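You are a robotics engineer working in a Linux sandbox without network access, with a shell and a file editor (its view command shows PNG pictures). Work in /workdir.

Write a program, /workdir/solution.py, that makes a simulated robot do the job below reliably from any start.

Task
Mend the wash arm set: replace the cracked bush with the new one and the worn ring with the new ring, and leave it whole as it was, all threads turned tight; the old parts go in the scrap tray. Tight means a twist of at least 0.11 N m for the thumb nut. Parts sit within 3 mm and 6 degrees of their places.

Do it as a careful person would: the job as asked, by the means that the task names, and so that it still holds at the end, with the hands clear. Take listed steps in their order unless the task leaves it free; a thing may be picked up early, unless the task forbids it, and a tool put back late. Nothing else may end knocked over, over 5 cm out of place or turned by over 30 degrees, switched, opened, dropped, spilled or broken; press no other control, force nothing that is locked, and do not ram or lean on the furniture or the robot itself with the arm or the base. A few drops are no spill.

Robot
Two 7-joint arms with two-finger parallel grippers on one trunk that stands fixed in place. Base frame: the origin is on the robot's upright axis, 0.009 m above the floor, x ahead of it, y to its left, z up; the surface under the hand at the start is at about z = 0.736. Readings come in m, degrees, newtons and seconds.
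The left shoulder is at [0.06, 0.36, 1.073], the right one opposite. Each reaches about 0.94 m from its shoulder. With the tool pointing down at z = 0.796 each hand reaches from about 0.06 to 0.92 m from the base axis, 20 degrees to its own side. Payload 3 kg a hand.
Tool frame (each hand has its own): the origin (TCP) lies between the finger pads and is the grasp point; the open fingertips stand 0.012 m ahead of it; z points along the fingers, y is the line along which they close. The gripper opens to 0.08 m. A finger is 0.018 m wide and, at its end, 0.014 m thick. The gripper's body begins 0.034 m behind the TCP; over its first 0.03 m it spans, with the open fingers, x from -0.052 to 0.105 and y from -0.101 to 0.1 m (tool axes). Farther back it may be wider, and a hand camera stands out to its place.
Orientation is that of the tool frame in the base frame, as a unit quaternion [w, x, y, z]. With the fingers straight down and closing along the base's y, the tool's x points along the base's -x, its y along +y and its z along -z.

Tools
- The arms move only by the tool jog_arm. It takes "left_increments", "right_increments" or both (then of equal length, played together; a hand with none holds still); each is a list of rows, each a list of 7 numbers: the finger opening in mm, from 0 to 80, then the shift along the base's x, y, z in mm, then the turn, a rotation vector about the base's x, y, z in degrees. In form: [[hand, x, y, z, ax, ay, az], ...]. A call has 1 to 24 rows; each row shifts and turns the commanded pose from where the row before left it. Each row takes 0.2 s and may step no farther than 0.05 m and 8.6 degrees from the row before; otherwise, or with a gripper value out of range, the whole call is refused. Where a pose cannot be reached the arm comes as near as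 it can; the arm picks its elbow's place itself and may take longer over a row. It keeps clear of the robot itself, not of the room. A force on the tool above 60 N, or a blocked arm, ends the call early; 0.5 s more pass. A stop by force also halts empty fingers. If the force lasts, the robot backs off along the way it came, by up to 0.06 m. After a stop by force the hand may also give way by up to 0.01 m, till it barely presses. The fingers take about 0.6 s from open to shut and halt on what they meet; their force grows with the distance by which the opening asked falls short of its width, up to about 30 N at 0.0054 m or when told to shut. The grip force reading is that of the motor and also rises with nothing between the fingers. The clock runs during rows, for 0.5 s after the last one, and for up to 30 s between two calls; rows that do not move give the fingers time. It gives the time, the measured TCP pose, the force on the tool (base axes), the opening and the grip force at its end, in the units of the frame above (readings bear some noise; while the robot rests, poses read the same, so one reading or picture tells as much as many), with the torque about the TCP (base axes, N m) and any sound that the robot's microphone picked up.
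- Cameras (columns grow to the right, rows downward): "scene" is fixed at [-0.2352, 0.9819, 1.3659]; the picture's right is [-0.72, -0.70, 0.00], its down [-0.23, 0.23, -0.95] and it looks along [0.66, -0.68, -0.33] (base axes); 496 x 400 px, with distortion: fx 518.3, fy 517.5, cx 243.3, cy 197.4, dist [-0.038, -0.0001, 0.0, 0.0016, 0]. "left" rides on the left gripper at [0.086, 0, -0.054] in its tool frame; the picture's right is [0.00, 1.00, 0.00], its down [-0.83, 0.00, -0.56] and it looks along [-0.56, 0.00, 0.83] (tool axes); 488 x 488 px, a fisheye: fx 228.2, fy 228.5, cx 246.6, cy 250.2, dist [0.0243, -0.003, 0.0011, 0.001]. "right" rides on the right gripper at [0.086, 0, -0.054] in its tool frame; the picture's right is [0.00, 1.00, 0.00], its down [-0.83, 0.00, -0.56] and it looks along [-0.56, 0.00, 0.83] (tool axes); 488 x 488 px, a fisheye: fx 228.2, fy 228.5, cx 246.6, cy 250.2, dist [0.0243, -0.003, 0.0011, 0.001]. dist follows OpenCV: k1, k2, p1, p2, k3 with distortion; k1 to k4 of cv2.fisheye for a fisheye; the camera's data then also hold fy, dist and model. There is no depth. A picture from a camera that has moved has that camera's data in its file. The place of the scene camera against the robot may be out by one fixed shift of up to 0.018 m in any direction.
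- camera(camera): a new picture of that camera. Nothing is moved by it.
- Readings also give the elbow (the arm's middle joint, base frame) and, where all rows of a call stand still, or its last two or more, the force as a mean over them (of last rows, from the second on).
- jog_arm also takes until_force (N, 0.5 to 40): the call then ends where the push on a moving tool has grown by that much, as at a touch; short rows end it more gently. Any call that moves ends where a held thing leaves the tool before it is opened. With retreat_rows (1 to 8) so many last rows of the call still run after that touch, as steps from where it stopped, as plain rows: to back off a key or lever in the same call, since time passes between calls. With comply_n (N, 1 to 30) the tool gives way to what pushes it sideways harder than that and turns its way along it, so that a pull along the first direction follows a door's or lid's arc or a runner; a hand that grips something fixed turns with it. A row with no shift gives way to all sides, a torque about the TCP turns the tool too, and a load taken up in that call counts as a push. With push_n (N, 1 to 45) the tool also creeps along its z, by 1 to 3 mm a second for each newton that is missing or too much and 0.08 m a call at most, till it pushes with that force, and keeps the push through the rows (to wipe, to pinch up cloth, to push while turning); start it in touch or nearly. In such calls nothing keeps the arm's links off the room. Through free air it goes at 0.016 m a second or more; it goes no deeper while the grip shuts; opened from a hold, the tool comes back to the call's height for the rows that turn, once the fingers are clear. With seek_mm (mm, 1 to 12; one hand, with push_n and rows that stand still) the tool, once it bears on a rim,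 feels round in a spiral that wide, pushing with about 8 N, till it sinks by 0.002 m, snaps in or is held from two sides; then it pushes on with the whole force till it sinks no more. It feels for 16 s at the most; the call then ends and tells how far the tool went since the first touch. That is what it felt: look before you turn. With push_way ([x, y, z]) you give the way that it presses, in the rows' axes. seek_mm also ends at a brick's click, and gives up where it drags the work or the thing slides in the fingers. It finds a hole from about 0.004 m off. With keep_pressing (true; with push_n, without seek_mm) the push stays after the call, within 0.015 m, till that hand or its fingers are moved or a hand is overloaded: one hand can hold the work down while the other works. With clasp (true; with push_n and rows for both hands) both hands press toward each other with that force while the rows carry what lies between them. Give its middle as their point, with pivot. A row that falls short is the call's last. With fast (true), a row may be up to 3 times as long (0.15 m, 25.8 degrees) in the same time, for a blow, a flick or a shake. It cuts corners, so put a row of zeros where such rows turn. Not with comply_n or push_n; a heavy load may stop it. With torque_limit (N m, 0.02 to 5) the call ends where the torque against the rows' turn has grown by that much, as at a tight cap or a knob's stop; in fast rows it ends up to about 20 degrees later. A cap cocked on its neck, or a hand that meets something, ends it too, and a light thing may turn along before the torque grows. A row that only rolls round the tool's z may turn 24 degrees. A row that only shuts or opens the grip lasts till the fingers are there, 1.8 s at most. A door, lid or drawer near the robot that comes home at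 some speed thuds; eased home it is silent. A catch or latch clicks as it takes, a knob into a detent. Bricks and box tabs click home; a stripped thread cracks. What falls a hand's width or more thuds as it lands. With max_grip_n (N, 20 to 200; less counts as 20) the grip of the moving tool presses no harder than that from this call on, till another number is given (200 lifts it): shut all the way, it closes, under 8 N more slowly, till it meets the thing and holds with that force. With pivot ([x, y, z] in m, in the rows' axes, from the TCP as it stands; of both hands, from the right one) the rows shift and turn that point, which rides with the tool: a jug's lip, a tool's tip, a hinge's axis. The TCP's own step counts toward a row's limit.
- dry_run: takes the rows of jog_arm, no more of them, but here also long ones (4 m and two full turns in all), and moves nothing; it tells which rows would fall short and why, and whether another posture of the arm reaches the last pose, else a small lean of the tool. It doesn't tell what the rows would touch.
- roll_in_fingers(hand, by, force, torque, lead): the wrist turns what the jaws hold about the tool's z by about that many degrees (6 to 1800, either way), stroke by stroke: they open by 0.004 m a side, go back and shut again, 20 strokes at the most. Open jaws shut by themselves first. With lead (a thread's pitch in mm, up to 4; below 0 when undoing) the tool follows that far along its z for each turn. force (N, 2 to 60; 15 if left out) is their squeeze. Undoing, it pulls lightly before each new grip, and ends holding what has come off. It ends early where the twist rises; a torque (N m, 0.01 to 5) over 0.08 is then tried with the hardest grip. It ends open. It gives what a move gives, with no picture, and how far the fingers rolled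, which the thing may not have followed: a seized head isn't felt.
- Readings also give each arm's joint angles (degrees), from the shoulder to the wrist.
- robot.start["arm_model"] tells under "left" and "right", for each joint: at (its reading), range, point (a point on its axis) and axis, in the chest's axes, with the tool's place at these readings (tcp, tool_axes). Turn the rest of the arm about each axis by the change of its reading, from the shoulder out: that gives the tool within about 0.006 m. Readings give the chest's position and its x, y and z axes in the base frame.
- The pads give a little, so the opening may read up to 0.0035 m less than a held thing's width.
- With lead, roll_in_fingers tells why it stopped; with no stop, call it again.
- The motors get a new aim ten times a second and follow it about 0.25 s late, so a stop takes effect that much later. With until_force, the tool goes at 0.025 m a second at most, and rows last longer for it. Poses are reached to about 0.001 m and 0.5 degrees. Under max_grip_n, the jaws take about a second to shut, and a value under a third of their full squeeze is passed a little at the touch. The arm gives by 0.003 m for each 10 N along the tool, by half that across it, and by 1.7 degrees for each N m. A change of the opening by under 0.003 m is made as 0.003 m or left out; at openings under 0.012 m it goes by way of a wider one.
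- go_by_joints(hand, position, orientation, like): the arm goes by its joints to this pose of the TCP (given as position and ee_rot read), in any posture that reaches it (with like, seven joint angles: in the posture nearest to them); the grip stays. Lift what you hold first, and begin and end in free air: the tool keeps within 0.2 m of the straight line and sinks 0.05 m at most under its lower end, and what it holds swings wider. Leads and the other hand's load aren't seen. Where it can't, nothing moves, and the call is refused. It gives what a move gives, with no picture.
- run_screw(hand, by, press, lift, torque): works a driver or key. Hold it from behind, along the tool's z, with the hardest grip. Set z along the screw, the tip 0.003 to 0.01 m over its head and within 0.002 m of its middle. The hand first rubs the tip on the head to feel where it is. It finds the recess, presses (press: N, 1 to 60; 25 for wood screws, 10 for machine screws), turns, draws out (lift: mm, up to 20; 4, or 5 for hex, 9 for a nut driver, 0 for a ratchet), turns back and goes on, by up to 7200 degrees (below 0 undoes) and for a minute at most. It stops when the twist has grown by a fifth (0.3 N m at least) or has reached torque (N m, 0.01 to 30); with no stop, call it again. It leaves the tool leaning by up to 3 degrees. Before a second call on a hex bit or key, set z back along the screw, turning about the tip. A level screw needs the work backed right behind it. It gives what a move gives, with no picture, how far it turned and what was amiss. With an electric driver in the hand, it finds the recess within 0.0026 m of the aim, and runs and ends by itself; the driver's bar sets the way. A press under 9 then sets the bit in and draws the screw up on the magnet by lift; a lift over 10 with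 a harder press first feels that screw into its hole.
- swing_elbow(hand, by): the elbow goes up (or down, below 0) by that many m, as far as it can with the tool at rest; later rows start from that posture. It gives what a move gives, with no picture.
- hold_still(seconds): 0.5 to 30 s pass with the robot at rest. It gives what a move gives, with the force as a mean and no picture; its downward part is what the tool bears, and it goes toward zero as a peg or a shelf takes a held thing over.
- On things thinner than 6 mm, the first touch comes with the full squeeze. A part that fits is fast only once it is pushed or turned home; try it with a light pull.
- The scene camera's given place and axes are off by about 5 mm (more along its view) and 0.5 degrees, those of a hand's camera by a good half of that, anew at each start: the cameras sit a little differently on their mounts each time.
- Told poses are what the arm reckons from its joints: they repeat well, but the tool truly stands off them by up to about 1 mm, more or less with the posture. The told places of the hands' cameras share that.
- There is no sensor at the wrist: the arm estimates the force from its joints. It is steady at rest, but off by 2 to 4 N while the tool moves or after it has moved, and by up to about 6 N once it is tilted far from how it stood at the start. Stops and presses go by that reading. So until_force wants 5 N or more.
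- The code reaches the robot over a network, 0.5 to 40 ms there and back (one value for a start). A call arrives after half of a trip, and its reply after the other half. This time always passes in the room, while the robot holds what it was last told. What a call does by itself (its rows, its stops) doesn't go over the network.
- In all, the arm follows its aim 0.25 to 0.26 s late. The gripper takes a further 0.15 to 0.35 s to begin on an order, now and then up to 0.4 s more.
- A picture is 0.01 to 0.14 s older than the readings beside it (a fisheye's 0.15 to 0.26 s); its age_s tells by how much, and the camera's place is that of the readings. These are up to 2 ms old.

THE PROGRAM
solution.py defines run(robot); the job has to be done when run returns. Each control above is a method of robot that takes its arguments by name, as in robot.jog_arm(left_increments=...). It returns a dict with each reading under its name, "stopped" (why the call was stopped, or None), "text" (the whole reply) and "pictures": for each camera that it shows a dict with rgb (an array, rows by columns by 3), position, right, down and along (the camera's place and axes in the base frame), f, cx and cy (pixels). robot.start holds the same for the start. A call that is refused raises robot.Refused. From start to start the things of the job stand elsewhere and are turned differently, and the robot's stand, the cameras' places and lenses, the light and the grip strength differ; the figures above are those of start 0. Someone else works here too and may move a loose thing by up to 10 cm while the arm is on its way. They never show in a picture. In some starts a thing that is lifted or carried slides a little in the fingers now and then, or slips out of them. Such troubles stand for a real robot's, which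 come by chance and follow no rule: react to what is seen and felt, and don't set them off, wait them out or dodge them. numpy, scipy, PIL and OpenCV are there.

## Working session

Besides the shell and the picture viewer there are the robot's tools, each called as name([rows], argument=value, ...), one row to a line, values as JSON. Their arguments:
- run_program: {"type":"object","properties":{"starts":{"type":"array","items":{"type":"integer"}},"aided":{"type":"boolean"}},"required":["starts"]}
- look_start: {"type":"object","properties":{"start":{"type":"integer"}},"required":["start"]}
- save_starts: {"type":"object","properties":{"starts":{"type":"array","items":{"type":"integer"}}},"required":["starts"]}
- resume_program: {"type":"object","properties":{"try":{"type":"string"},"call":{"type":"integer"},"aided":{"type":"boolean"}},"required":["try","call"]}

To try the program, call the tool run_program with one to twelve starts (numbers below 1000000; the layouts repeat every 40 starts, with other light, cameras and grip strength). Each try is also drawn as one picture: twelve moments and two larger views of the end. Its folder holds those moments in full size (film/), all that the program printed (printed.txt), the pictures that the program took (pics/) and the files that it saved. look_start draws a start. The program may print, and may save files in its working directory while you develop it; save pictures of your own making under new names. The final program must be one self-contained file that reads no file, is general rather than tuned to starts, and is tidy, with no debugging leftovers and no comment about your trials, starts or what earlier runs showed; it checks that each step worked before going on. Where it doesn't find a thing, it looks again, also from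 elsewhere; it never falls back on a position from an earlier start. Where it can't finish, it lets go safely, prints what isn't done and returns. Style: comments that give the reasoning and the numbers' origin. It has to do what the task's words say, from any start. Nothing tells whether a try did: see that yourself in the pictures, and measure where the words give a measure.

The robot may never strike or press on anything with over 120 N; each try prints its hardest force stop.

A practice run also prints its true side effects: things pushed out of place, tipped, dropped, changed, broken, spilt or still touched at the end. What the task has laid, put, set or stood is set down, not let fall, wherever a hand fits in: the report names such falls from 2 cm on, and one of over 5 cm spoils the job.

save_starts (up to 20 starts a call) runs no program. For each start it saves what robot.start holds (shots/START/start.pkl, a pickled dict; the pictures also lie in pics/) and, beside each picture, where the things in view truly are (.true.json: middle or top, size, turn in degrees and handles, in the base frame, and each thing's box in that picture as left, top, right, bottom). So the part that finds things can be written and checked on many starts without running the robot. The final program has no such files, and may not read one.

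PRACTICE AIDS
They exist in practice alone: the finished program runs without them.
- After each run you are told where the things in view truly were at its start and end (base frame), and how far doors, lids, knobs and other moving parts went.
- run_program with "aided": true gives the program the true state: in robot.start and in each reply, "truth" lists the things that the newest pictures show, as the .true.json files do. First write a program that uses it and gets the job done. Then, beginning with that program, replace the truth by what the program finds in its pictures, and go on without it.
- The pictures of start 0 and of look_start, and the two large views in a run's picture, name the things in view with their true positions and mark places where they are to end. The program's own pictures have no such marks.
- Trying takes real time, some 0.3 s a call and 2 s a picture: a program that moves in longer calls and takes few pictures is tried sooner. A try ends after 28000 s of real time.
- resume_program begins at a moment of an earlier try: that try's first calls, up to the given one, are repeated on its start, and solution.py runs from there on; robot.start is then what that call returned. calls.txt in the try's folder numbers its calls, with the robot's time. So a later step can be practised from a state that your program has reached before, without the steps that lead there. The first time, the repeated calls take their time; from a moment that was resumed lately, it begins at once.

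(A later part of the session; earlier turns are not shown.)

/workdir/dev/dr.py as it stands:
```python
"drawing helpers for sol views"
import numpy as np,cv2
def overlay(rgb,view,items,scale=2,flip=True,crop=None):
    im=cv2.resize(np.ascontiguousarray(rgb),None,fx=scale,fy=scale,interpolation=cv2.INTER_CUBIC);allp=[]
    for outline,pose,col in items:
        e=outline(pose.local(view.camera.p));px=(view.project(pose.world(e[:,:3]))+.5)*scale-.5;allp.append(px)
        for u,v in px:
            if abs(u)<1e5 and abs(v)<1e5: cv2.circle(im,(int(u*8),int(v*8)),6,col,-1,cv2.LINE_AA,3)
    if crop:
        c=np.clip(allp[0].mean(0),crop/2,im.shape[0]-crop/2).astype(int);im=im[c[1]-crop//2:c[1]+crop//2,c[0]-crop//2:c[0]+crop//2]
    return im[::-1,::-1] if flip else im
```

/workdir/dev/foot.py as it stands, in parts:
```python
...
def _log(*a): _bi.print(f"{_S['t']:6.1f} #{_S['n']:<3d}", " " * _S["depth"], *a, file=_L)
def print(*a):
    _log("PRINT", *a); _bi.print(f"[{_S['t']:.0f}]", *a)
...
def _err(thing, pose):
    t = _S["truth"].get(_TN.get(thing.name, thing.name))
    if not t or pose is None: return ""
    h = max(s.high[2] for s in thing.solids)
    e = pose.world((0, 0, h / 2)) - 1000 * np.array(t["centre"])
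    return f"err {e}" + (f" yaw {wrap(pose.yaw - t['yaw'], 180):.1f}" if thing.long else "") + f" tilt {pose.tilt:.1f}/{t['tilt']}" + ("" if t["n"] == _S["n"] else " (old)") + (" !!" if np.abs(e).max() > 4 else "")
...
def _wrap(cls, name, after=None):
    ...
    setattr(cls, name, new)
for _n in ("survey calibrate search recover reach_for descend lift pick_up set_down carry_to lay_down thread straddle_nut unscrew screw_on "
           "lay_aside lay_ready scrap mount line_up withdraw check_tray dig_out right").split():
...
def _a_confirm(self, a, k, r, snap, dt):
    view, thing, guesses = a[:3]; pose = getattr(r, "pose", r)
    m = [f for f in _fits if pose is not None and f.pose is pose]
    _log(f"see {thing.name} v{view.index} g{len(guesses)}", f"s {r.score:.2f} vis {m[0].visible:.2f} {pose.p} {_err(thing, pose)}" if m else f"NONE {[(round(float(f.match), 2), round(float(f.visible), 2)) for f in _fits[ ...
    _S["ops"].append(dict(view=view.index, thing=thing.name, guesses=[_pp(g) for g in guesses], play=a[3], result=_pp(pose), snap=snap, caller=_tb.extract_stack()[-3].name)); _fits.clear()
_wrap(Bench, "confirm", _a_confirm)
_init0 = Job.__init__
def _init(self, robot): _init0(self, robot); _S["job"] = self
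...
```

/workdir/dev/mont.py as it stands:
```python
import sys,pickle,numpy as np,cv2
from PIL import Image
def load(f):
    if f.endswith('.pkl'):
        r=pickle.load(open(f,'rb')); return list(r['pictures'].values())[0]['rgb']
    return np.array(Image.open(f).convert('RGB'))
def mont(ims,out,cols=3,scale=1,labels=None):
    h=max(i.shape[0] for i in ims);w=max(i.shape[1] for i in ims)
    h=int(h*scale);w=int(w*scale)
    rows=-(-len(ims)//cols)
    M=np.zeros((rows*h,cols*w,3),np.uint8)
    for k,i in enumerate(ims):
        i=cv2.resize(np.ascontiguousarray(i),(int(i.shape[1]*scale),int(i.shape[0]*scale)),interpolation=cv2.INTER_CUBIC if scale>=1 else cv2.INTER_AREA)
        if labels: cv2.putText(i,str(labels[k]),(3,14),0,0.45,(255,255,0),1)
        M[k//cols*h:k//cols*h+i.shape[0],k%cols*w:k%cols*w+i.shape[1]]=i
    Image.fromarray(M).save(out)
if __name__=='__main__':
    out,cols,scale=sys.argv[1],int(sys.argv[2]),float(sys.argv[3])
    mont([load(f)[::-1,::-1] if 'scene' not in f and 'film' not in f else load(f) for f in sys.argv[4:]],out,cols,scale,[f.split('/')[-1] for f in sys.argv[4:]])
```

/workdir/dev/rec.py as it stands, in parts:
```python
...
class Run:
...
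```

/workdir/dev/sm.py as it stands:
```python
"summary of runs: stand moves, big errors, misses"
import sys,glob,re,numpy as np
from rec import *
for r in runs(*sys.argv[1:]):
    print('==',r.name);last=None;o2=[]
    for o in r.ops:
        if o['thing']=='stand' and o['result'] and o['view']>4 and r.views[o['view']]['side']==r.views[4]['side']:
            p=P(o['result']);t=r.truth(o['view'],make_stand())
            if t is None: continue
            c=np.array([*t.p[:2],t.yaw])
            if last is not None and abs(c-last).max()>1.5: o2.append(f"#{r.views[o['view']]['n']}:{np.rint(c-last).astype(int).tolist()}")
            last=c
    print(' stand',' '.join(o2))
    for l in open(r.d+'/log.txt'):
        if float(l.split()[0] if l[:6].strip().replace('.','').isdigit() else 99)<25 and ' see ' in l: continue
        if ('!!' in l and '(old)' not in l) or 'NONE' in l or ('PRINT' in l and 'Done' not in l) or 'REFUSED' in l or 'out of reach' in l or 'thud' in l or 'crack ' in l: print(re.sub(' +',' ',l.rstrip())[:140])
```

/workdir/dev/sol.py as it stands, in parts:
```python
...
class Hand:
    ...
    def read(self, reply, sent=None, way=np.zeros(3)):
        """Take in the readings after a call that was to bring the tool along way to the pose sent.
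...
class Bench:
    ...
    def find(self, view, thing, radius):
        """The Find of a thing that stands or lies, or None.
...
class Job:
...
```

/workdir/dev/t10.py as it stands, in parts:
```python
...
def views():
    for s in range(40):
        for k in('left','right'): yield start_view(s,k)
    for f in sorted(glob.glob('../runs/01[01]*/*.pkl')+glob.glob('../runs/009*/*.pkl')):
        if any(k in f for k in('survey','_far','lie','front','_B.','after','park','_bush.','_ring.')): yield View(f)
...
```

```bash
cd /workdir/dev && python3 - <<'EOF'
import re
s=open('foot.py').read()
# log only the outcome of find(), not each candidate
s=s.replace('''    _log(f"see {thing.name} v''','''    if _tb.extract_stack()[-3].name != "find": _log(f"see {thing.name} v''')
s=s.replace('''_init0 = Job.__init__''','''def _a_find(self, a, k, r, snap, dt):
    view, thing = a[:2]
    _log(f"find {thing.name} v{view.index}", f"s {r.score:.2f} {r.pose.p} {_err(thing, r.pose)}" if r else "NONE", f"{dt:.2f}s")
_wrap(Bench, "find", _a_find)
_init0 = Job.__init__''')
s=s.replace('thread straddle_nut','thread slide_down straddle_nut')
open('foot.py','w').write(s)
s=open('sm.py').read()
s=s.replace("<25 and ' see ' in l","<25 and (' see ' in l or ' find ' in l)")
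open('sm.py','w').write(s)
EOF
cat o12.py; python3 o12.py 018_start24; cd ..; awk '/> unscrew/{f=1} /> lay_down/{if(f) exit} f' runs/018_start13/log.txt | sed 's/  */ /g' | grep -v " view " | cut -c1-170 | head -60
```

```text
"prior vs measured hold against truth, in level tool axes (x toward camera)"
import sys
from rec import *
R={}
for r in runs(*sys.argv[1:]):
    for o in r.ops:
        if o['caller']!='check_hold': continue
        th=r.bench(o['snap']).N[o['thing']];t=r.truth(o['view'],th)
        if t is None: continue
        tool=P(r.views[o['view']]['tool']);c=(0,0,th.height/2);A=turn(z=tool.yaw+180)
        g=P(o['guesses'][0]);m=P(o['result'])
        ep=(g.world(c)-t.world(c))@A;em=(m.world(c)-t.world(c))@A if m else np.full(3,np.nan)
        if abs(ep).max()>2.2 or t.true_tilt>3 or not abs(em).max()<2.2: print(r.name,o['view'],th.name,'prior',ep.round(1),'meas',em.round(1),'tilt',t.true_tilt,m and round(m.tilt,1))
        else: R.setdefault(th.name,[]).append([*ep,*em])
for k,a in R.items(): a=np.array(a);print(k,len(a),a.mean(0),a.std(0))
 21.3 #10 > unscrew
 42.2 #11 jog_ r 1 [0.8 0.7 3. 0. 0. 0. ] -> [704.9 -33. 925.3] o 48.0 F [1. 0.4 0.7] M [-0.13, 0.05, -0.02] J [27 40 0 82 -1 58 77] 
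 42.2 #11 > straddle_nut -50.09643776709342
 42.2 #12 see stand v6 g1 s 0.84 vis 0.48 [704.9 -33.1 759.3] err [-0.1 -0.1 -0.2] yaw 0.2 tilt 0.0/0 0.01s
 42.2 #12 see thumb nut v6 g1 s 0.83 vis 1.00 [705.2 -32.8 880. ] err [0.2 0.2 0. ] tilt 0.0/0 0.01s
 42.2 #12 > descend right 16
 43.6 #13 jog_ r 1 [ 0. -0. -13.3 0. 0. -0. ] -> [705.3 -32.9 912.3] o 48.0 F [ 1.3 -0.5 -0.1] M [0.0, 0.21, -0.07] J [27 41 0 82 -1 57 77] 
 44.7 #14 jog_ r 1 [ -0.1 0. -16. 0. 0. -0. ] {'until_force': 7} -> [705.2 -33.1 896.2] o 48.0 F [1. 1.6 1.3] M [-0.21, 0.03, -0.05] J [27 42 0 83 0 56 77] 
 46.5 #15 jog_ r 2 [ 0. 0. 0.1 -0. 0. 20. ] -> [704.8 -32.9 896.3] o 34.1 F [0.9 0.1 0.3] M [0.02, 0.11, 0.09] J [24 42 4 83 -3 56 59] 
 47.9 #16 jog_ r 2 [ 0. 0. 0. 0. -0. -20.] -> [705.2 -33.5 896.2] o 48.1 F [ 0.4 -0.4 -0.4] M [-0.09, 0.13, 0.06] J [27 42 0 83 0 56 78] 
 47.9 #16 > straddle_nut -50.09643776709342
 47.9 #17 see stand v7 g1 s 0.83 vis 0.48 [705. -33.3 759.3] err [-0. -0.3 -0.2] yaw 0.4 tilt 0.0/0 0.01s
 47.9 #17 see thumb nut v7 g1 s 0.71 vis 1.00 [705.1 -32.9 880.2] err [0.1 0.1 0.2] tilt 0.0/0 0.01s
 51.9 #18 jog_ r 13 [ 0. 0. 0.9 -0. 0. 264. ] -> [704.8 -33.1 897.5] o 34.9 F [2.3 0. 0.8] M [0.06, 0.25, -0.01] J [ -5 52 44 81 -38 63 -168] 
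 55.2 #19 jog_ r 13 [ 0. 0. 0. 0. -0. -264.] -> [705.6 -33.1 897.7] o 47.9 F [0.2 0.2 0. ] M [-0.12, -0.01, 0.05] J [27 42 0 83 0 55 77] 
 55.2 #19 > straddle_nut -50.09643776709342
 55.2 #20 see stand v8 g1 s 0.82 vis 0.49 [704.9 -32.8 759.3] err [-0.1 0.2 -0.2] yaw 0.3 tilt 0.0/0 0.01s
 55.2 #20 see thumb nut v8 g1 s 0.69 vis 1.00 [705.2 -32.8 880.9] err [ 0.2 0.2 -0.1] tilt 0.0/0 0.01s
 59.3 #21 jog_ r 13 [ 0. 0. 0.9 -0. 0. 264. ] -> [704.8 -33. 898.5] o 35.0 F [ 1. 0.2 -2.2] M [-0.04, 0.15, 0.05] J [ -5 52 44 81 -38 63 -168] 
 62.8 #22 jog_ r 13 [ 0. 0. 0. 0. -0. -264.] -> [705.4 -32.9 898.2] o 48.0 F [1.8 1.1 0.1] M [-0.3, 0.3, -0.12] J [27 42 0 83 0 55 77] 
 62.8 #22 > straddle_nut -50.09643776709342
 62.8 #23 see stand v9 g1 s 0.82 vis 0.48 [705.1 -33.6 759.3] err [ 0.1 -0.6 -0.2] yaw 0.5 tilt 0.0/0 0.01s
 62.8 #23 see thumb nut v9 g1 s 0.68 vis 1.00 [705.2 -33.2 882.2] err [ 0.2 -0.2 0.2] tilt 0.0/0 0.01s
 66.8 #24 jog_ r 13 [ 0. 0. 0.9 -0. 0. 264. ] -> [704.8 -32.9 899.3] o 34.6 F [-0.7 1.6 -2.2] M [-0.54, -0.19, 0.05] J [ -5 52 44 81 -38 63 -168] 
 70.3 #25 jog_ r 13 [ 0. 0. 0. 0. -0. -264.] -> [704.9 -32.7 899.6] o 47.6 F [ 1.2 -0.5 -0.9] M [-0.06, 0.26, -0.01] J [27 42 0 83 0 56 78] 
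 70.3 #25 > straddle_nut -50.09643776709342
 70.3 #26 see stand v10 g1 s 0.83 vis 0.48 [705.2 -34.3 759.3] err [ 0.2 -1.3 -0.2] yaw 0.5 tilt 0.0/0 0.01s
 70.3 #26 see thumb nut v10 g1 s 0.67 vis 1.00 [705.2 -33.6 882.9] err [ 0.2 -0.6 -0.1] tilt 0.0/0 0.01s
 74.5 #27 jog_ r 13 [ 0. 0. 0.9 -0. 0. 264. ] -> [704.5 -33.1 900.8] o 34.1 F [-2.3 0.8 0.1] M [-0.23, 0.12, 0.02] J [ -6 52 46 81 -39 64 -168] 
 78.5 #28 jog_ r 13 [ 0. 0. 0. 0. -0. -264.] -> [705.7 -33.3 901.2] o 48.1 F [ 1.1 0.2 -1. ] M [-0.09, 0.16, 0.04] J [26 41 1 83 -1 56 78] 
 78.5 #28 > straddle_nut -50.09643776709342
 78.5 #29 see stand v11 g1 s 0.84 vis 0.48 [705. -33.4 759.3] err [-0. -0.4 -0.2] yaw 0.4 tilt 0.0/0 0.01s
 78.5 #29 see thumb nut v11 g1 s 0.70 vis 1.00 [705.3 -33.2 883.4] err [ 0.3 -0.2 -0.6] tilt 0.0/0 0.01s
 82.5 #30 jog_ r 13 [ 0. 0. 0.9 -0. 0. 264. ] -> [704.5 -33.1 902.2] o 34.4 F [-4.2 0.1 1.5] M [-0.43, -0.13, 0.02] J [ -6 52 45 81 -39 63 -168] 
 86.8 #31 jog_ r 13 [ 0. 0. 0. 0. -0. -264.] -> [705.6 -33. 902.7] o 48.4 F [1.3 0.4 0. ] M [-0.07, 0.19, -0.08] J [26 41 1 83 -1 56 78] 
 86.8 #31 > straddle_nut -50.09643776709342
 86.8 #32 see stand v12 g1 s 0.83 vis 0.48 [704.9 -33.5 759.3] err [-0.1 -0.5 -0.2] yaw 0.5 tilt 0.0/0 0.01s
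 86.8 #32 see thumb nut v12 g1 s 0.68 vis 1.00 [705.1 -33.3 884.5] err [ 0.1 -0.3 -0.5] tilt 0.0/0 0.01s
 90.6 #33 jog_ r 13 [ 0. 0. 0.9 -0. 0. 264. ] -> [704.7 -33.2 903.1] o 34.8 F [-0.2 1.5 0.9] M [-0.49, -0.04, -0.12] J [ -6 52 45 81 -39 64 -168] 
 94.1 #34 jog_ r 13 [ 0. 0. 0. 0. -0. -264.] -> [705.4 -33. 903.5] o 47.8 F [0.5 0.8 0. ] M [-0.22, 0.08, -0.04] J [26 41 1 83 -1 56 78] 
 94.1 #34 > straddle_nut -50.09643776709342
 94.1 #35 see stand v13 g1 s 0.82 vis 0.48 [703.8 -34.2 759.3] err [-1.2 -1.2 -0.2] yaw 0.1 tilt 0.0/0 0.01s
 94.1 #35 see thumb nut v13 g1 s 0.67 vis 1.00 [705.2 -33.4 885. ] err [ 0.2 -0.4 -1. ] tilt 0.0/0 0.01s
 97.9 #36 jog_ r 13 [ 0. 0. 0.9 -0. 0. 264. ] -> [704.8 -32.7 904.5] o 34.9 F [2.8 1. 0. ] M [-0.13, 0.25, 0.02] J [ -5 52 45 81 -38 64 -168] 
 101.8 #37 jog_ r 13 [ 0. 0. 0. 0. -0. -264.] -> [705.4 -32.8 905.1] o 47.9 F [ 1. 1. -1.1] M [-0.2, 0.03, 0.04] J [26 41 1 82 -1 56 78] 
 101.8 #37 > straddle_nut -50.09643776709342
 101.8 #38 see stand v14 g1 s 0.84 vis 0.48 [705. -33.5 759.3] err [-0. -0.5 -0.2] yaw 0.5 tilt 0.0/0 0.01s
 101.8 #38 see thumb nut v14 g1 s 0.69 vis 1.00 [705.3 -33.5 886.1] err [ 0.3 -0.5 -0.9] tilt 0.0/0 0.01s
 105.8 #39 jog_ r 13 [ 0. 0. 0.9 -0. 0. 264. ] -> [705. -32.9 905.6] o 34.7 F [ 0.1 0.9 -2.1] M [-0.22, 0.01, 0.08] J [ -5 51 45 80 -38 64 -168] 
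 109.3 #40 jog_ r 13 [ 0. 0. 0. 0. -0. -264.] -> [705.3 -33.5 906.2] o 47.7 F [2.2 0.3 0.5] M [-0.09, 0.22, -0.06] J [26 41 0 83 0 56 78] 
 109.3 #40 > straddle_nut -50.09643776709342
 109.3 #41 see stand v15 g1 s 0.84 vis 0.48 [705.1 -33.3 759.3] err [ 0.1 -0.3 -0.2] yaw 0.1 tilt 0.0/0 0.01s
 109.3 #41 see thumb nut v15 g1 s 0.69 vis 1.00 [705.3 -33.3 887.4] err [ 0.3 -0.3 -0.6] tilt 0.0/0 0.01s
 113.3 #42 jog_ r 13 [ 0. 0. 0.9 -0. 0. 264. ] -> [705. -33.3 907. ] o 34.1 F [1.3 2.8 0.2] M [-0.15, 0.23, 0.02] J [ -6 52 46 81 -39 64 -168] 
 114.1 #43 jog_ r 1 [0. 0. 6. 0. 0. 0.] {'until_force': 6} -> [705.1 -33.3 913.6] o 34.1 F [ 0.5 1.3 -0.1] M [-0.19, 0.08, -0.08] J [ -6 51 46 81 -38 64 -168] 
 114.8 #44 jog_ r 1 [ 0.1 -0.5 3.2 0. 0. 0. ] -> [705. -33.5 916.3] o 34.1 F [ 0.3 0.8 -0.6] M [-0.15, 0.13, -0.07] J [ -6 51 46 81 -38 65 -168] 
 115.5 #45 jog_ r 1 [-0.1 0.5 -9.2 -0. 0. 0. ] -> [705.2 -33.2 907.5] o 34.1 F [1.9 0.2 1.2] M [-0.01, 0.29, 0.07] J [ -6 51 46 81 -39 64 -167] 
 119.0 #46 jog_ r 13 [ 0. 0. 0. 0.7 -0.4 -263.7] -> [705.6 -33. 907. ] o 48.1 F [2.1 1. 0. ] M [-0.23, 0.27, -0.11] J [26 41 2 83 -2 56 78] 
 119.0 #46 > straddle_nut -50.09643776709342
 119.0 #47 see stand v16 g1 s 0.84 vis 0.48 [705. -33.4 759.3] err [ 0. -0.4 -0.2] yaw 0.4 tilt 0.0/0 0.01s
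```

```bash
cd /workdir; awk '/ #47 /{f=1} / #66 /{if(f) exit} f' runs/018_start13/log.txt | sed 's/  */ /g' | grep -v " view \|scrap tray" | cut -c1-200 | head -50; cd dev; python3 - <<'EOF'
from rec import *
r=Run('018_start13')
for i,v in enumerate(r.views[:24]):
    T=v['truth'];print(i,v['n'],[(k[:9],T[k]['yaw']) for k in ('service stand','grey wash arm','steel rinse arm','thumb nut') if k in T and T[k]['n']==v['n']])
EOF
```

```text
 119.0 #47 see stand v16 g1 s 0.84 vis 0.48 [705. -33.4 759.3] err [ 0. -0.4 -0.2] yaw 0.4 tilt 0.0/0 0.01s
 119.0 #47 see thumb nut v16 g1 s 0.72 vis 1.00 [705.4 -33.3 887.2] err [ 0.4 -0.3 -0.8] tilt 0.0/0 0.01s
 120.2 #48 jog_ r 1 [ 0. 0. -4.3 0.1 0.1 0. ] -> [705.5 -33.2 902.4] o 48.1 F [1.4 0. 0.6] M [-0.06, 0.12, 0.04] J [26 41 2 83 -2 56 78] 
 123.7 #49 jog_ r 13 [ 0. 0. 0.9 -0.2 0. 264. ] -> [705. -33.5 900.2] o 34.6 F [ 0.9 0.9 -3.8] M [-0.03, 0.09, -0.92] J [ -6 52 45 81 -39 64 -166] 
 124.5 #50 jog_ r 1 [ 0. 0. 6. 0. 0.1 -0. ] {'until_force': 6} -> [705.4 -33.4 910.1] o 34.6 F [1.3 1.4 0. ] M [-0.19, 0.17, -0.03] J [ -6 51 46 80 -38 64 -168] 
 124.5 #50 > lift right
 125.3 #51 jog_ r 1 [ 0. 0. 8. -0. 0. -0.] {'until_force': 12} -> [705.3 -33. 917.9] o 34.6 F [ 0.9 0.7 -1.1] M [-0.1, 0.09, 0.03] J [ -6 51 46 80 -38 65 -168] 
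 126.0 #52 jog_ r 1 [ 0. 0. 7.3 0. -0. 0. ] -> [705.2 -33. 925.2] o 34.6 F [ 0.8 0.2 -1.2] M [-0.03, 0.1, -0.08] J [ -6 50 46 80 -38 66 -168] 
 126.0 #52 > lay_down right right 0
 126.0 #52 > carry_to right 12
 130.8 #54 jog_ r 21 [ -33.6 -259.4 0. -0. -0. -175.5] -> [ 671.9 -293.7 925.9] o 34.6 F [1.9 2. 0.4] M [-0.18, 0.24, -0.09] J [-12 23 19 112 -10 47 -26] 
 130.8 #55 see thumb nut v17 g1 s 0.70 vis 1.00 [ 672.8 -292.8 913. ] err [-0.2 0.2 -1. ] tilt 0.2/0 0.01s
 130.8 #55 see thumb nut v17 g8 s 0.71 vis 1.00 [ 672.8 -292.8 912.9] err [-0.2 0.2 -1.1] tilt 0.1/0 0.07s
 130.8 #55 see stand v17 g1 NONE [(0.32, 0.47)] 0.01s
 130.8 #55 see stand v17 g1 s 0.82 vis 0.46 [701.8 -32.5 759.3] err [-3.2 1.5 -0.2] yaw 0.2 tilt 0.0/0 0.01s
 130.8 #55 see stand v17 g1 s 0.78 vis 0.46 [703.6 -10.5 759.3] err [-1.4 23.5 -0.2] yaw -89.7 tilt 0.0/0 !! 0.01s
 130.8 #55 see stand v17 g1 s 0.58 vis 0.51 [692.4 -40.6 759.3] err [-12.6 -6.6 -0.2] yaw 0.4 tilt 0.0/0 !! 0.01s
 130.8 #55 see stand v17 g1 s 0.82 vis 0.46 [701.9 -32.4 759.3] err [-3.1 1.6 -0.2] yaw 0.3 tilt 0.0/0 0.01s
 130.8 #55 see stand v17 g1 s 0.81 vis 0.46 [701.9 -32.7 759.3] err [-3.1 1.3 -0.2] yaw -0.0 tilt 0.0/0 0.01s
 130.8 #55 see stand v17 g1 NONE [(0.39, 0.94)] 0.01s
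 130.8 #55 > set_down right 12
 133.9 #56 jog_ r 7 [ 0. 0. -139.6 0. 0. 0. ] -> [ 671.7 -293.1 785.6] o 34.6 F [0.4 0.7 0.3] M [-0.15, -0.04, -0.1] J [ -8 38 14 111 -16 33 -22] 
 135.4 #57 jog_ r 2 [ 0. 0.1 -22. 0. 0. -0. ] {'until_force': 7} -> [ 671.5 -293.7 771.8] o 34.6 F [ 1.2 -0.6 0.9] M [-0.13, 0.21, -0.04] stopped in row 2 (right hand): the force on the tool changed b
 136.5 #58 jog_ r 1 [0. 0. 0. 0. 0. 0.] -> [ 671.4 -293.7 771.8] o 47.6 F [ 1.4 -0.2 0.4] M [-0.14, 0.19, -0.03] J [ -8 40 14 110 -17 32 -21] 
 137.8 #59 jog_ r 4 [ 0. 0. 153.5 -0. -0. -0. ] -> [ 671.6 -294.2 925.8] o 47.6 F [ 1.3 -0.1 -0.1] M [-0.06, 0.07, -0.15] J [-11 22 19 112 -10 47 -26] 
 137.8 #60 see thumb nut v18 g1 s 0.85 vis 1.00 [ 671.3 -293.2 759. ] err [-0.7 -0.2 0. ] tilt 0.3/0 0.01s
 137.8 #60 > lay_aside steel rinse arm
 137.8 #60 > pick_up steel rinse arm right 0
 137.8 #60 > reach_for steel rinse arm
 141.1 #62 jog_ r 11 [ 30.2 260.6 -0.1 0. 0. 91.6] -> [701.4 -33.1 925.4] o 55.6 F [ 1.9 -0.2 -0.5] M [-0.09, 0.15, -0.03] J [ 2 44 34 82 -26 61 -89] 
 141.1 #63 see stand v19 g1 s 0.52 vis 0.75 [704.7 -34. 759.3] err [-0.3 0. -0.2] yaw 0.6 tilt 0.0/0 0.01s
 141.1 #63 see stand v19 g1 s 0.52 vis 0.75 [704.7 -34. 759.3] err [-0.3 -0. -0.2] yaw 0.6 tilt 0.0/0 0.01s
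 141.1 #63 see stand v19 g1 s 0.37 vis 0.75 [712.7 -43.4 759.3] err [ 7.7 -9.4 -0.2] yaw 0.6 tilt 0.0/0 !! 0.01s
 141.1 #63 see stand v19 g1 s 0.28 vis 0.76 [673.6 2.2 759.3] err [-31.4 36.2 -0.2] yaw 0.7 tilt 0.0/0 !! 0.01s
 141.1 #63 see stand v19 g1 s 0.40 vis 0.75 [695.4 -23.2 759.3] err [-9.6 10.8 -0.2] yaw 0.6 tilt 0.0/0 !! 0.01s
 141.1 #63 see stand v19 g1 NONE [(0.26, 0.75)] 0.01s
 141.1 #63 see stand v19 g1 s 0.28 vis 0.75 [720.5 -52.5 759.3] err [ 15.5 -18.5 -0.2] yaw 0.5 tilt 0.0/0 !! 0.01s
 141.1 #63 see new bush v19 g1 s 0.75 vis 1.00 [588.2 222. 759.4] err [-1.8 -0.1 0.4] tilt 0.7/0 0.01s
 141.1 #63 see steel rinse arm v19 g5 NONE [(0.4, 0.91), (0.39, 0.92), (0.4, 0.93), (0.37, 0.94), (0.4, 0.94)] 0.08s
 141.1 #63 PRINT Trying again: the steel rinse arm is not seen on the spindle.
 141.1 #63 > recover steel rinse arm
 142.8 #64 jog_ r 1 [0. 0. 0. 0. 0. 0.] -> [701.2 -32.9 924.9] o 55.6 F [ 1.5 0.8 -0.1] M [-0.2, 0.13, -0.06] J [ 2 44 33 82 -26 61 -89] 
 143.6 #65 jog_ r 1 [ 0. 0. -0. 0. 0. 0.] -> [701.2 -32.9 924.9] o 55.6 F [ 1.5 0.9 -0.1] M [-0.23, 0.14, -0.07] J [ 2 44 33 82 -26 61 -89] 
0 0 [('service s', -97.0), ('grey wash', -97.0), ('steel rin', -97.0), ('thumb nut', -97.0)]
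1 0 [('service s', -97.0), ('grey wash', -97.0), ('steel rin', -97.0), ('thumb nut', -97.0)]
2 3 [('service s', -97.0), ('grey wash', -97.0), ('steel rin', -97.0), ('thumb nut', -97.0)]
3 5 [('service s', -97.0), ('grey wash', -97.0), ('steel rin', -97.0), ('thumb nut', -97.0)]
4 8 [('service s', -97.0), ('grey wash', -97.0), ('steel rin', -97.0), ('thumb nut', -97.0)]
5 10 [('service s', -97.0), ('grey wash', -97.0), ('steel rin', -97.0), ('thumb nut', -97.0)]
6 12 [('service s', -97.0), ('grey wash', -97.0), ('steel rin', -97.0), ('thumb nut', -97.0)]
7 17 [('service s', -97.0), ('grey wash', -97.0), ('steel rin', -97.0), ('thumb nut', -77.0)]
8 20 [('service s', -97.0), ('grey wash', -97.0), ('steel rin', -97.0), ('thumb nut', -172.0)]
9 23 [('service s', -97.0), ('grey wash', -97.0), ('steel rin', -97.0), ('thumb nut', 92.0)]
10 26 [('service s', -97.0), ('grey wash', -97.0), ('steel rin', -97.0), ('thumb nut', -4.0)]
11 29 [('service s', -97.0), ('grey wash', -97.0), ('steel rin', -97.0), ('thumb nut', -100.0)]
12 32 [('service s', -97.0), ('grey wash', -97.0), ('steel rin', -97.0), ('thumb nut', 165.0)]
13 35 [('service s', -97.0), ('grey wash', -97.0), ('steel rin', -97.0), ('thumb nut', 69.0)]
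14 38 [('service s', -97.0), ('grey wash', -97.0), ('steel rin', -97.0), ('thumb nut', -26.0)]
15 41 [('service s', -97.0), ('grey wash', -97.0), ('steel rin', -97.0), ('thumb nut', -122.0)]
16 47 [('service s', -97.0), ('grey wash', -97.0), ('steel rin', -97.0), ('thumb nut', 142.0)]
17 55 [('service s', 130.0), ('grey wash', 99.0), ('steel rin', 100.0), ('thumb nut', -163.0)]
18 60 [('service s', 130.0), ('grey wash', 99.0), ('steel rin', 100.0), ('thumb nut', -163.0)]
19 63 [('service s', 130.0), ('grey wash', 99.0), ('steel rin', 100.0), ('thumb nut', -163.0)]
20 66 [('service s', 130.0), ('grey wash', 99.0), ('steel rin', 100.0), ('thumb nut', -163.0)]
21 68 [('service s', 130.0), ('grey wash', 99.0), ('steel rin', 100.0), ('thumb nut', -163.0)]
22 71 [('service s', 130.0), ('grey wash', 99.0), ('steel rin', 100.0), ('thumb nut', -163.0)]
23 74 [('service s', 130.0), ('grey wash', 99.0), ('steel rin', 100.0), ('thumb nut', -163.0)]
```

```bash
cd /workdir; awk '/> mount steel/{f=1} f' runs/018_start18/log.txt | sed 's/  */ /g' | grep -v " view \|scrap tray\|NONE\|!!" | cut -c1-170 | head -48; cd dev; python3 - <<'EOF'
from rec import *
r=Run('018_start18');ims=[];lab=[]
for i,v in enumerate(r.views):
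    T=v['truth']['steel rinse arm']
    if v['t']>345 and len(ims)<6 and i%2==0: print(i,v['n'],T);ims.append(r.view(i).lens['rgb']);lab.append(str(i))
mont(ims,'/tmp/a.png',3,1,lab)
EOF
```

```text
 338.5 #214 > mount steel rinse arm
 338.5 #214 > pick_up steel rinse arm left 0
 340.3 #216 jog_ l 4 [-125.7 -63.9 0.1 0. 0. 0.3] -> [635.9 39.2 906.9] o 56.4 F [-0.4 -0.1 -0.1] M [-0.1, -0.2, 0.13] J [ 23 30 7 102 -5 49 -47] 
 340.3 #217 see stand v51 g1 s 0.80 vis 0.55 [761.5 102.5 741.5] err [-0.5 -0.5 0. ] yaw 0.5 tilt 0.0/0 0.01s
 340.3 #217 see cracked bush v51 g1 s 0.86 vis 0.85 [ 711.5 -210.5 745.2] err [-0.5 0.4 -0.8] tilt 0.4/0 0.01s
 340.3 #217 see steel rinse arm v51 g1 s 0.48 vis 0.99 [636.1 39.4 741.1] err [ 0.1 0.4 -0.9] yaw 0.6 tilt 0.0/0 0.01s
 340.3 #217 see steel rinse arm v51 g1 s 0.49 vis 0.99 [636. 39.4 741.1] err [ 0. 0.4 -0.9] yaw 0.5 tilt 0.0/0 0.01s
 340.3 #217 see steel rinse arm v51 g1 s 0.47 vis 0.99 [636.1 39.3 741.5] err [ 0.1 0.3 -0.5] yaw 0.6 tilt 0.0/0 0.01s
 343.4 #218 jog_ l 5 [ -0.3 0.1 -96. -0. 0. -0. ] -> [636.2 39.4 811.6] o 56.4 F [-1.7 1.1 0.9] M [-0.21, -0.32, -0.07] J [ 23 40 6 101 -6 40 -46] 
 343.4 #219 see steel rinse arm v52 g1 s 0.52 vis 0.98 [636. 38.9 740.9] err [ 0. -0.1 -1.1] yaw 0.3 tilt 0.0/0 0.02s
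 343.4 #219 see steel rinse arm v52 g1 s 0.52 vis 0.98 [636. 38.9 740.9] err [ 0. -0.1 -1.1] yaw 0.3 tilt 0.0/0 0.01s
 343.4 #219 see steel rinse arm v52 g1 s 0.50 vis 0.98 [636. 39. 741.3] err [-0. 0. -0.7] yaw 0.3 tilt 0.0/0 0.01s
 343.4 #219 > descend left 24
 345.5 #220 jog_ l 2 [ -0.1 -0.3 -31.2 0. -0. -0.3] -> [636.3 38.8 779.8] o 56.4 F [-0.4 0.7 0.5] M [-0.14, -0.09, 0.09] J [ 24 44 6 100 -7 37 -46] 
 347.0 #221 jog_ l 2 [ -0. 0. -23.9 0. -0. 0. ] {'until_force': 7} -> [635.8 39.2 755.8] o 56.4 F [-0.4 0.2 1.4] M [0.09, -0.06, 0.11] J [ 24 46 6 99 -7 35 -46] 
 348.8 #222 jog_ l 1 [0. 0. 0. 0. 0. 0.] -> [635.7 39.2 755.8] o 36.0 F [-0.3 0. 1. ] M [0.09, -0.09, 0.08] J [ 24 46 6 99 -7 35 -46] 
 348.8 #222 > lift left
 350.5 #223 jog_ l 6 [ 0. 0. 151.3 0. 0. -0. ] -> [635.9 38.8 907. ] o 36.0 F [ 0.6 -0.1 -3.1] M [0.02, 0.03, 0.1] J [ 23 30 7 101 -4 49 -48] 
 350.5 #223 > thread steel rinse arm
 351.9 #225 jog_ l 4 [125.9 63.6 0.1 0. -0. 0.1] -> [761.5 102.3 907.2] o 0.0 F [-1.1 -0.3 -0.2] M [-0.06, -0.18, 0.14] stopped in row 4 (left hand): the held thing left 
 351.9 #225 PRINT Trying again: the steel rinse arm slipped out of the fingers.
 351.9 #225 > recover steel rinse arm
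 353.0 #226 jog_ l 1 [0. 0. 0. 0. 0. 0.] -> [761.4 102.1 906.9] o 48.2 F [-0.8 0. 0.2] M [0.06, -0.12, 0.08] J [ 17 46 5 74 -4 60 -58] 
 353.7 #227 jog_ l 1 [ 0. 0. 0. 0. 0. -0.] -> [761.4 102.1 906.9] o 48.2 F [-0.8 0.2 0. ] M [0.05, -0.14, 0.08] J [ 17 46 5 74 -4 60 -58] 
 353.7 #228 see stand v53 g1 s 0.71 vis 0.73 [761.9 102.3 741.5] err [-0.1 -0.7 0. ] yaw 0.4 tilt 0.0/0 0.01s
 354.9 #229 jog_ l 1 [ 0.5 0. 0.1 0. 0. -0.1] -> [761.4 102.1 906.9] o 48.2 F [-0.9 0. 0.2] M [0.07, -0.15, 0.08] J [ 17 46 5 74 -4 60 -58] 
 354.9 #230 see stand v54 g1 s 0.71 vis 0.73 [761.9 102.3 741.5] err [-0.1 -0.7 0. ] yaw 0.4 tilt 0.0/0 0.01s
 354.9 #230 see steel rinse arm v54 g1 s 0.57 vis 0.82 [724. 82.8 754.5] err [-0. -0.2 -1.5] yaw -0.4 tilt 0.0/0 0.01s
 354.9 #230 > pick_up steel rinse arm left 0
 354.9 #230 > dig_out steel rinse arm
 354.9 #230 > lay_aside new ring
 354.9 #230 > pick_up new ring left 0
 354.9 #230 > reach_for new ring
 357.8 #232 jog_ l 1 [0. 0.1 0.1 0. 0. 0. ] -> [762. 102.1 907.6] o 51.2 F [-0.4 0.1 0.8] M [-0.09, -0.03, 0.08] J [ 17 46 5 74 -4 60 -58] 
 357.8 #233 see stand v55 g1 s 0.75 vis 0.71 [761.8 102.1 741.5] err [-0.2 -0.9 0. ] yaw 0.4 tilt 0.0/0 0.01s
 357.8 #233 see steel rinse arm v55 g1 s 0.57 vis 0.82 [723.8 82.6 754.3] err [-0.2 -0.4 -1.7] yaw -0.4 tilt 0.0/0 0.01s
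 357.8 #233 see steel rinse arm v55 g1 s 0.57 vis 0.82 [723.8 82.6 754.3] err [-0.2 -0.4 -1.7] yaw -0.4 tilt 0.0/0 0.02s
 357.8 #233 see steel rinse arm v55 g1 s 0.55 vis 0.81 [723.9 82.7 754.3] err [-0.1 -0.3 -1.7] yaw -0.3 tilt 0.0/0 0.01s
 357.8 #233 see new ring v55 g1 s 0.67 vis 0.88 [761.9 102.4 824.6] err [-0.1 -0.6 -1.4] tilt 0.0/0 0.01s
 357.8 #233 > descend left 10
 360.1 #234 jog_ l 3 [ 0. -0.1 -55.5 0. 0. 0. ] -> [762.2 102.2 852.4] o 51.2 F [-0.2 0.5 0.4] M [-0.15, -0.11, 0.05] J [ 17 51 5 74 -5 55 -58] 
 361.0 #235 jog_ l 1 [ -0. 0. -10.1 0. 0. 0. ] {'until_force': 7} -> [761.8 102.5 841.4] o 51.2 F [-0.9 0.2 0.8] M [0.02, -0.11, 0.06] J [ 17 52 5 74 -5 54 -58] 
 362.1 #236 jog_ l 1 [0. 0. 0. 0. 0. 0.] -> [762. 102.4 841.7] o 28.4 F [-1.2 0.6 0.4] M [-0.04, -0.2, 0.05] J [ 17 52 5 74 -5 54 -58] 
 362.1 #236 > lift left
 364.2 #237 jog_ l 3 [ 0. 0. 40. 0. 0. 0.] {'until_force': 12} -> [761.8 102.1 881.5] o 28.4 F [-0.7 -0.1 -1.4] M [0.07, -0.06, -0.02] J [ 16 48 5 74 -5 58 -58] 
 364.9 #238 jog_ l 1 [ 0. 0. 25.5 0. 0. 0. ] -> [761.4 102.3 906.9] o 28.4 F [-0.1 0.8 -1.1] M [0.02, -0.08, 0.05] J [ 16 46 6 74 -4 60 -58] 
 364.9 #238 > lay_down left left 0
 364.9 #238 > carry_to left 12
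54 230 {'name': 'steel rinse arm', 'centre': [0.724, 0.083, 0.767], 'size': [0.28, 0.036, 0.022], 'yaw': -79.0, 'tilt': 0, 'foot_top_z': [0.756, 0.778], 'n': 230}
56 241 {'name': 'steel rinse arm', 'centre': [0.724, 0.083, 0.767], 'size': [0.28, 0.036, 0.022], 'yaw': -79.0, 'tilt': 0, 'foot_top_z': [0.756, 0.778], 'n': 241}
58 249 {'name': 'steel rinse arm', 'centre': [0.724, 0.083, 0.767], 'size': [0.28, 0.036, 0.022], 'yaw': -79.0, 'tilt': 0, 'foot_top_z': [0.756, 0.778], 'n': 249}
60 262 {'name': 'steel rinse arm', 'centre': [0.724, 0.083, 0.767], 'size': [0.28, 0.036, 0.022], 'yaw': -79.0, 'tilt': 0, 'foot_top_z': [0.756, 0.778], 'n': 262}
```

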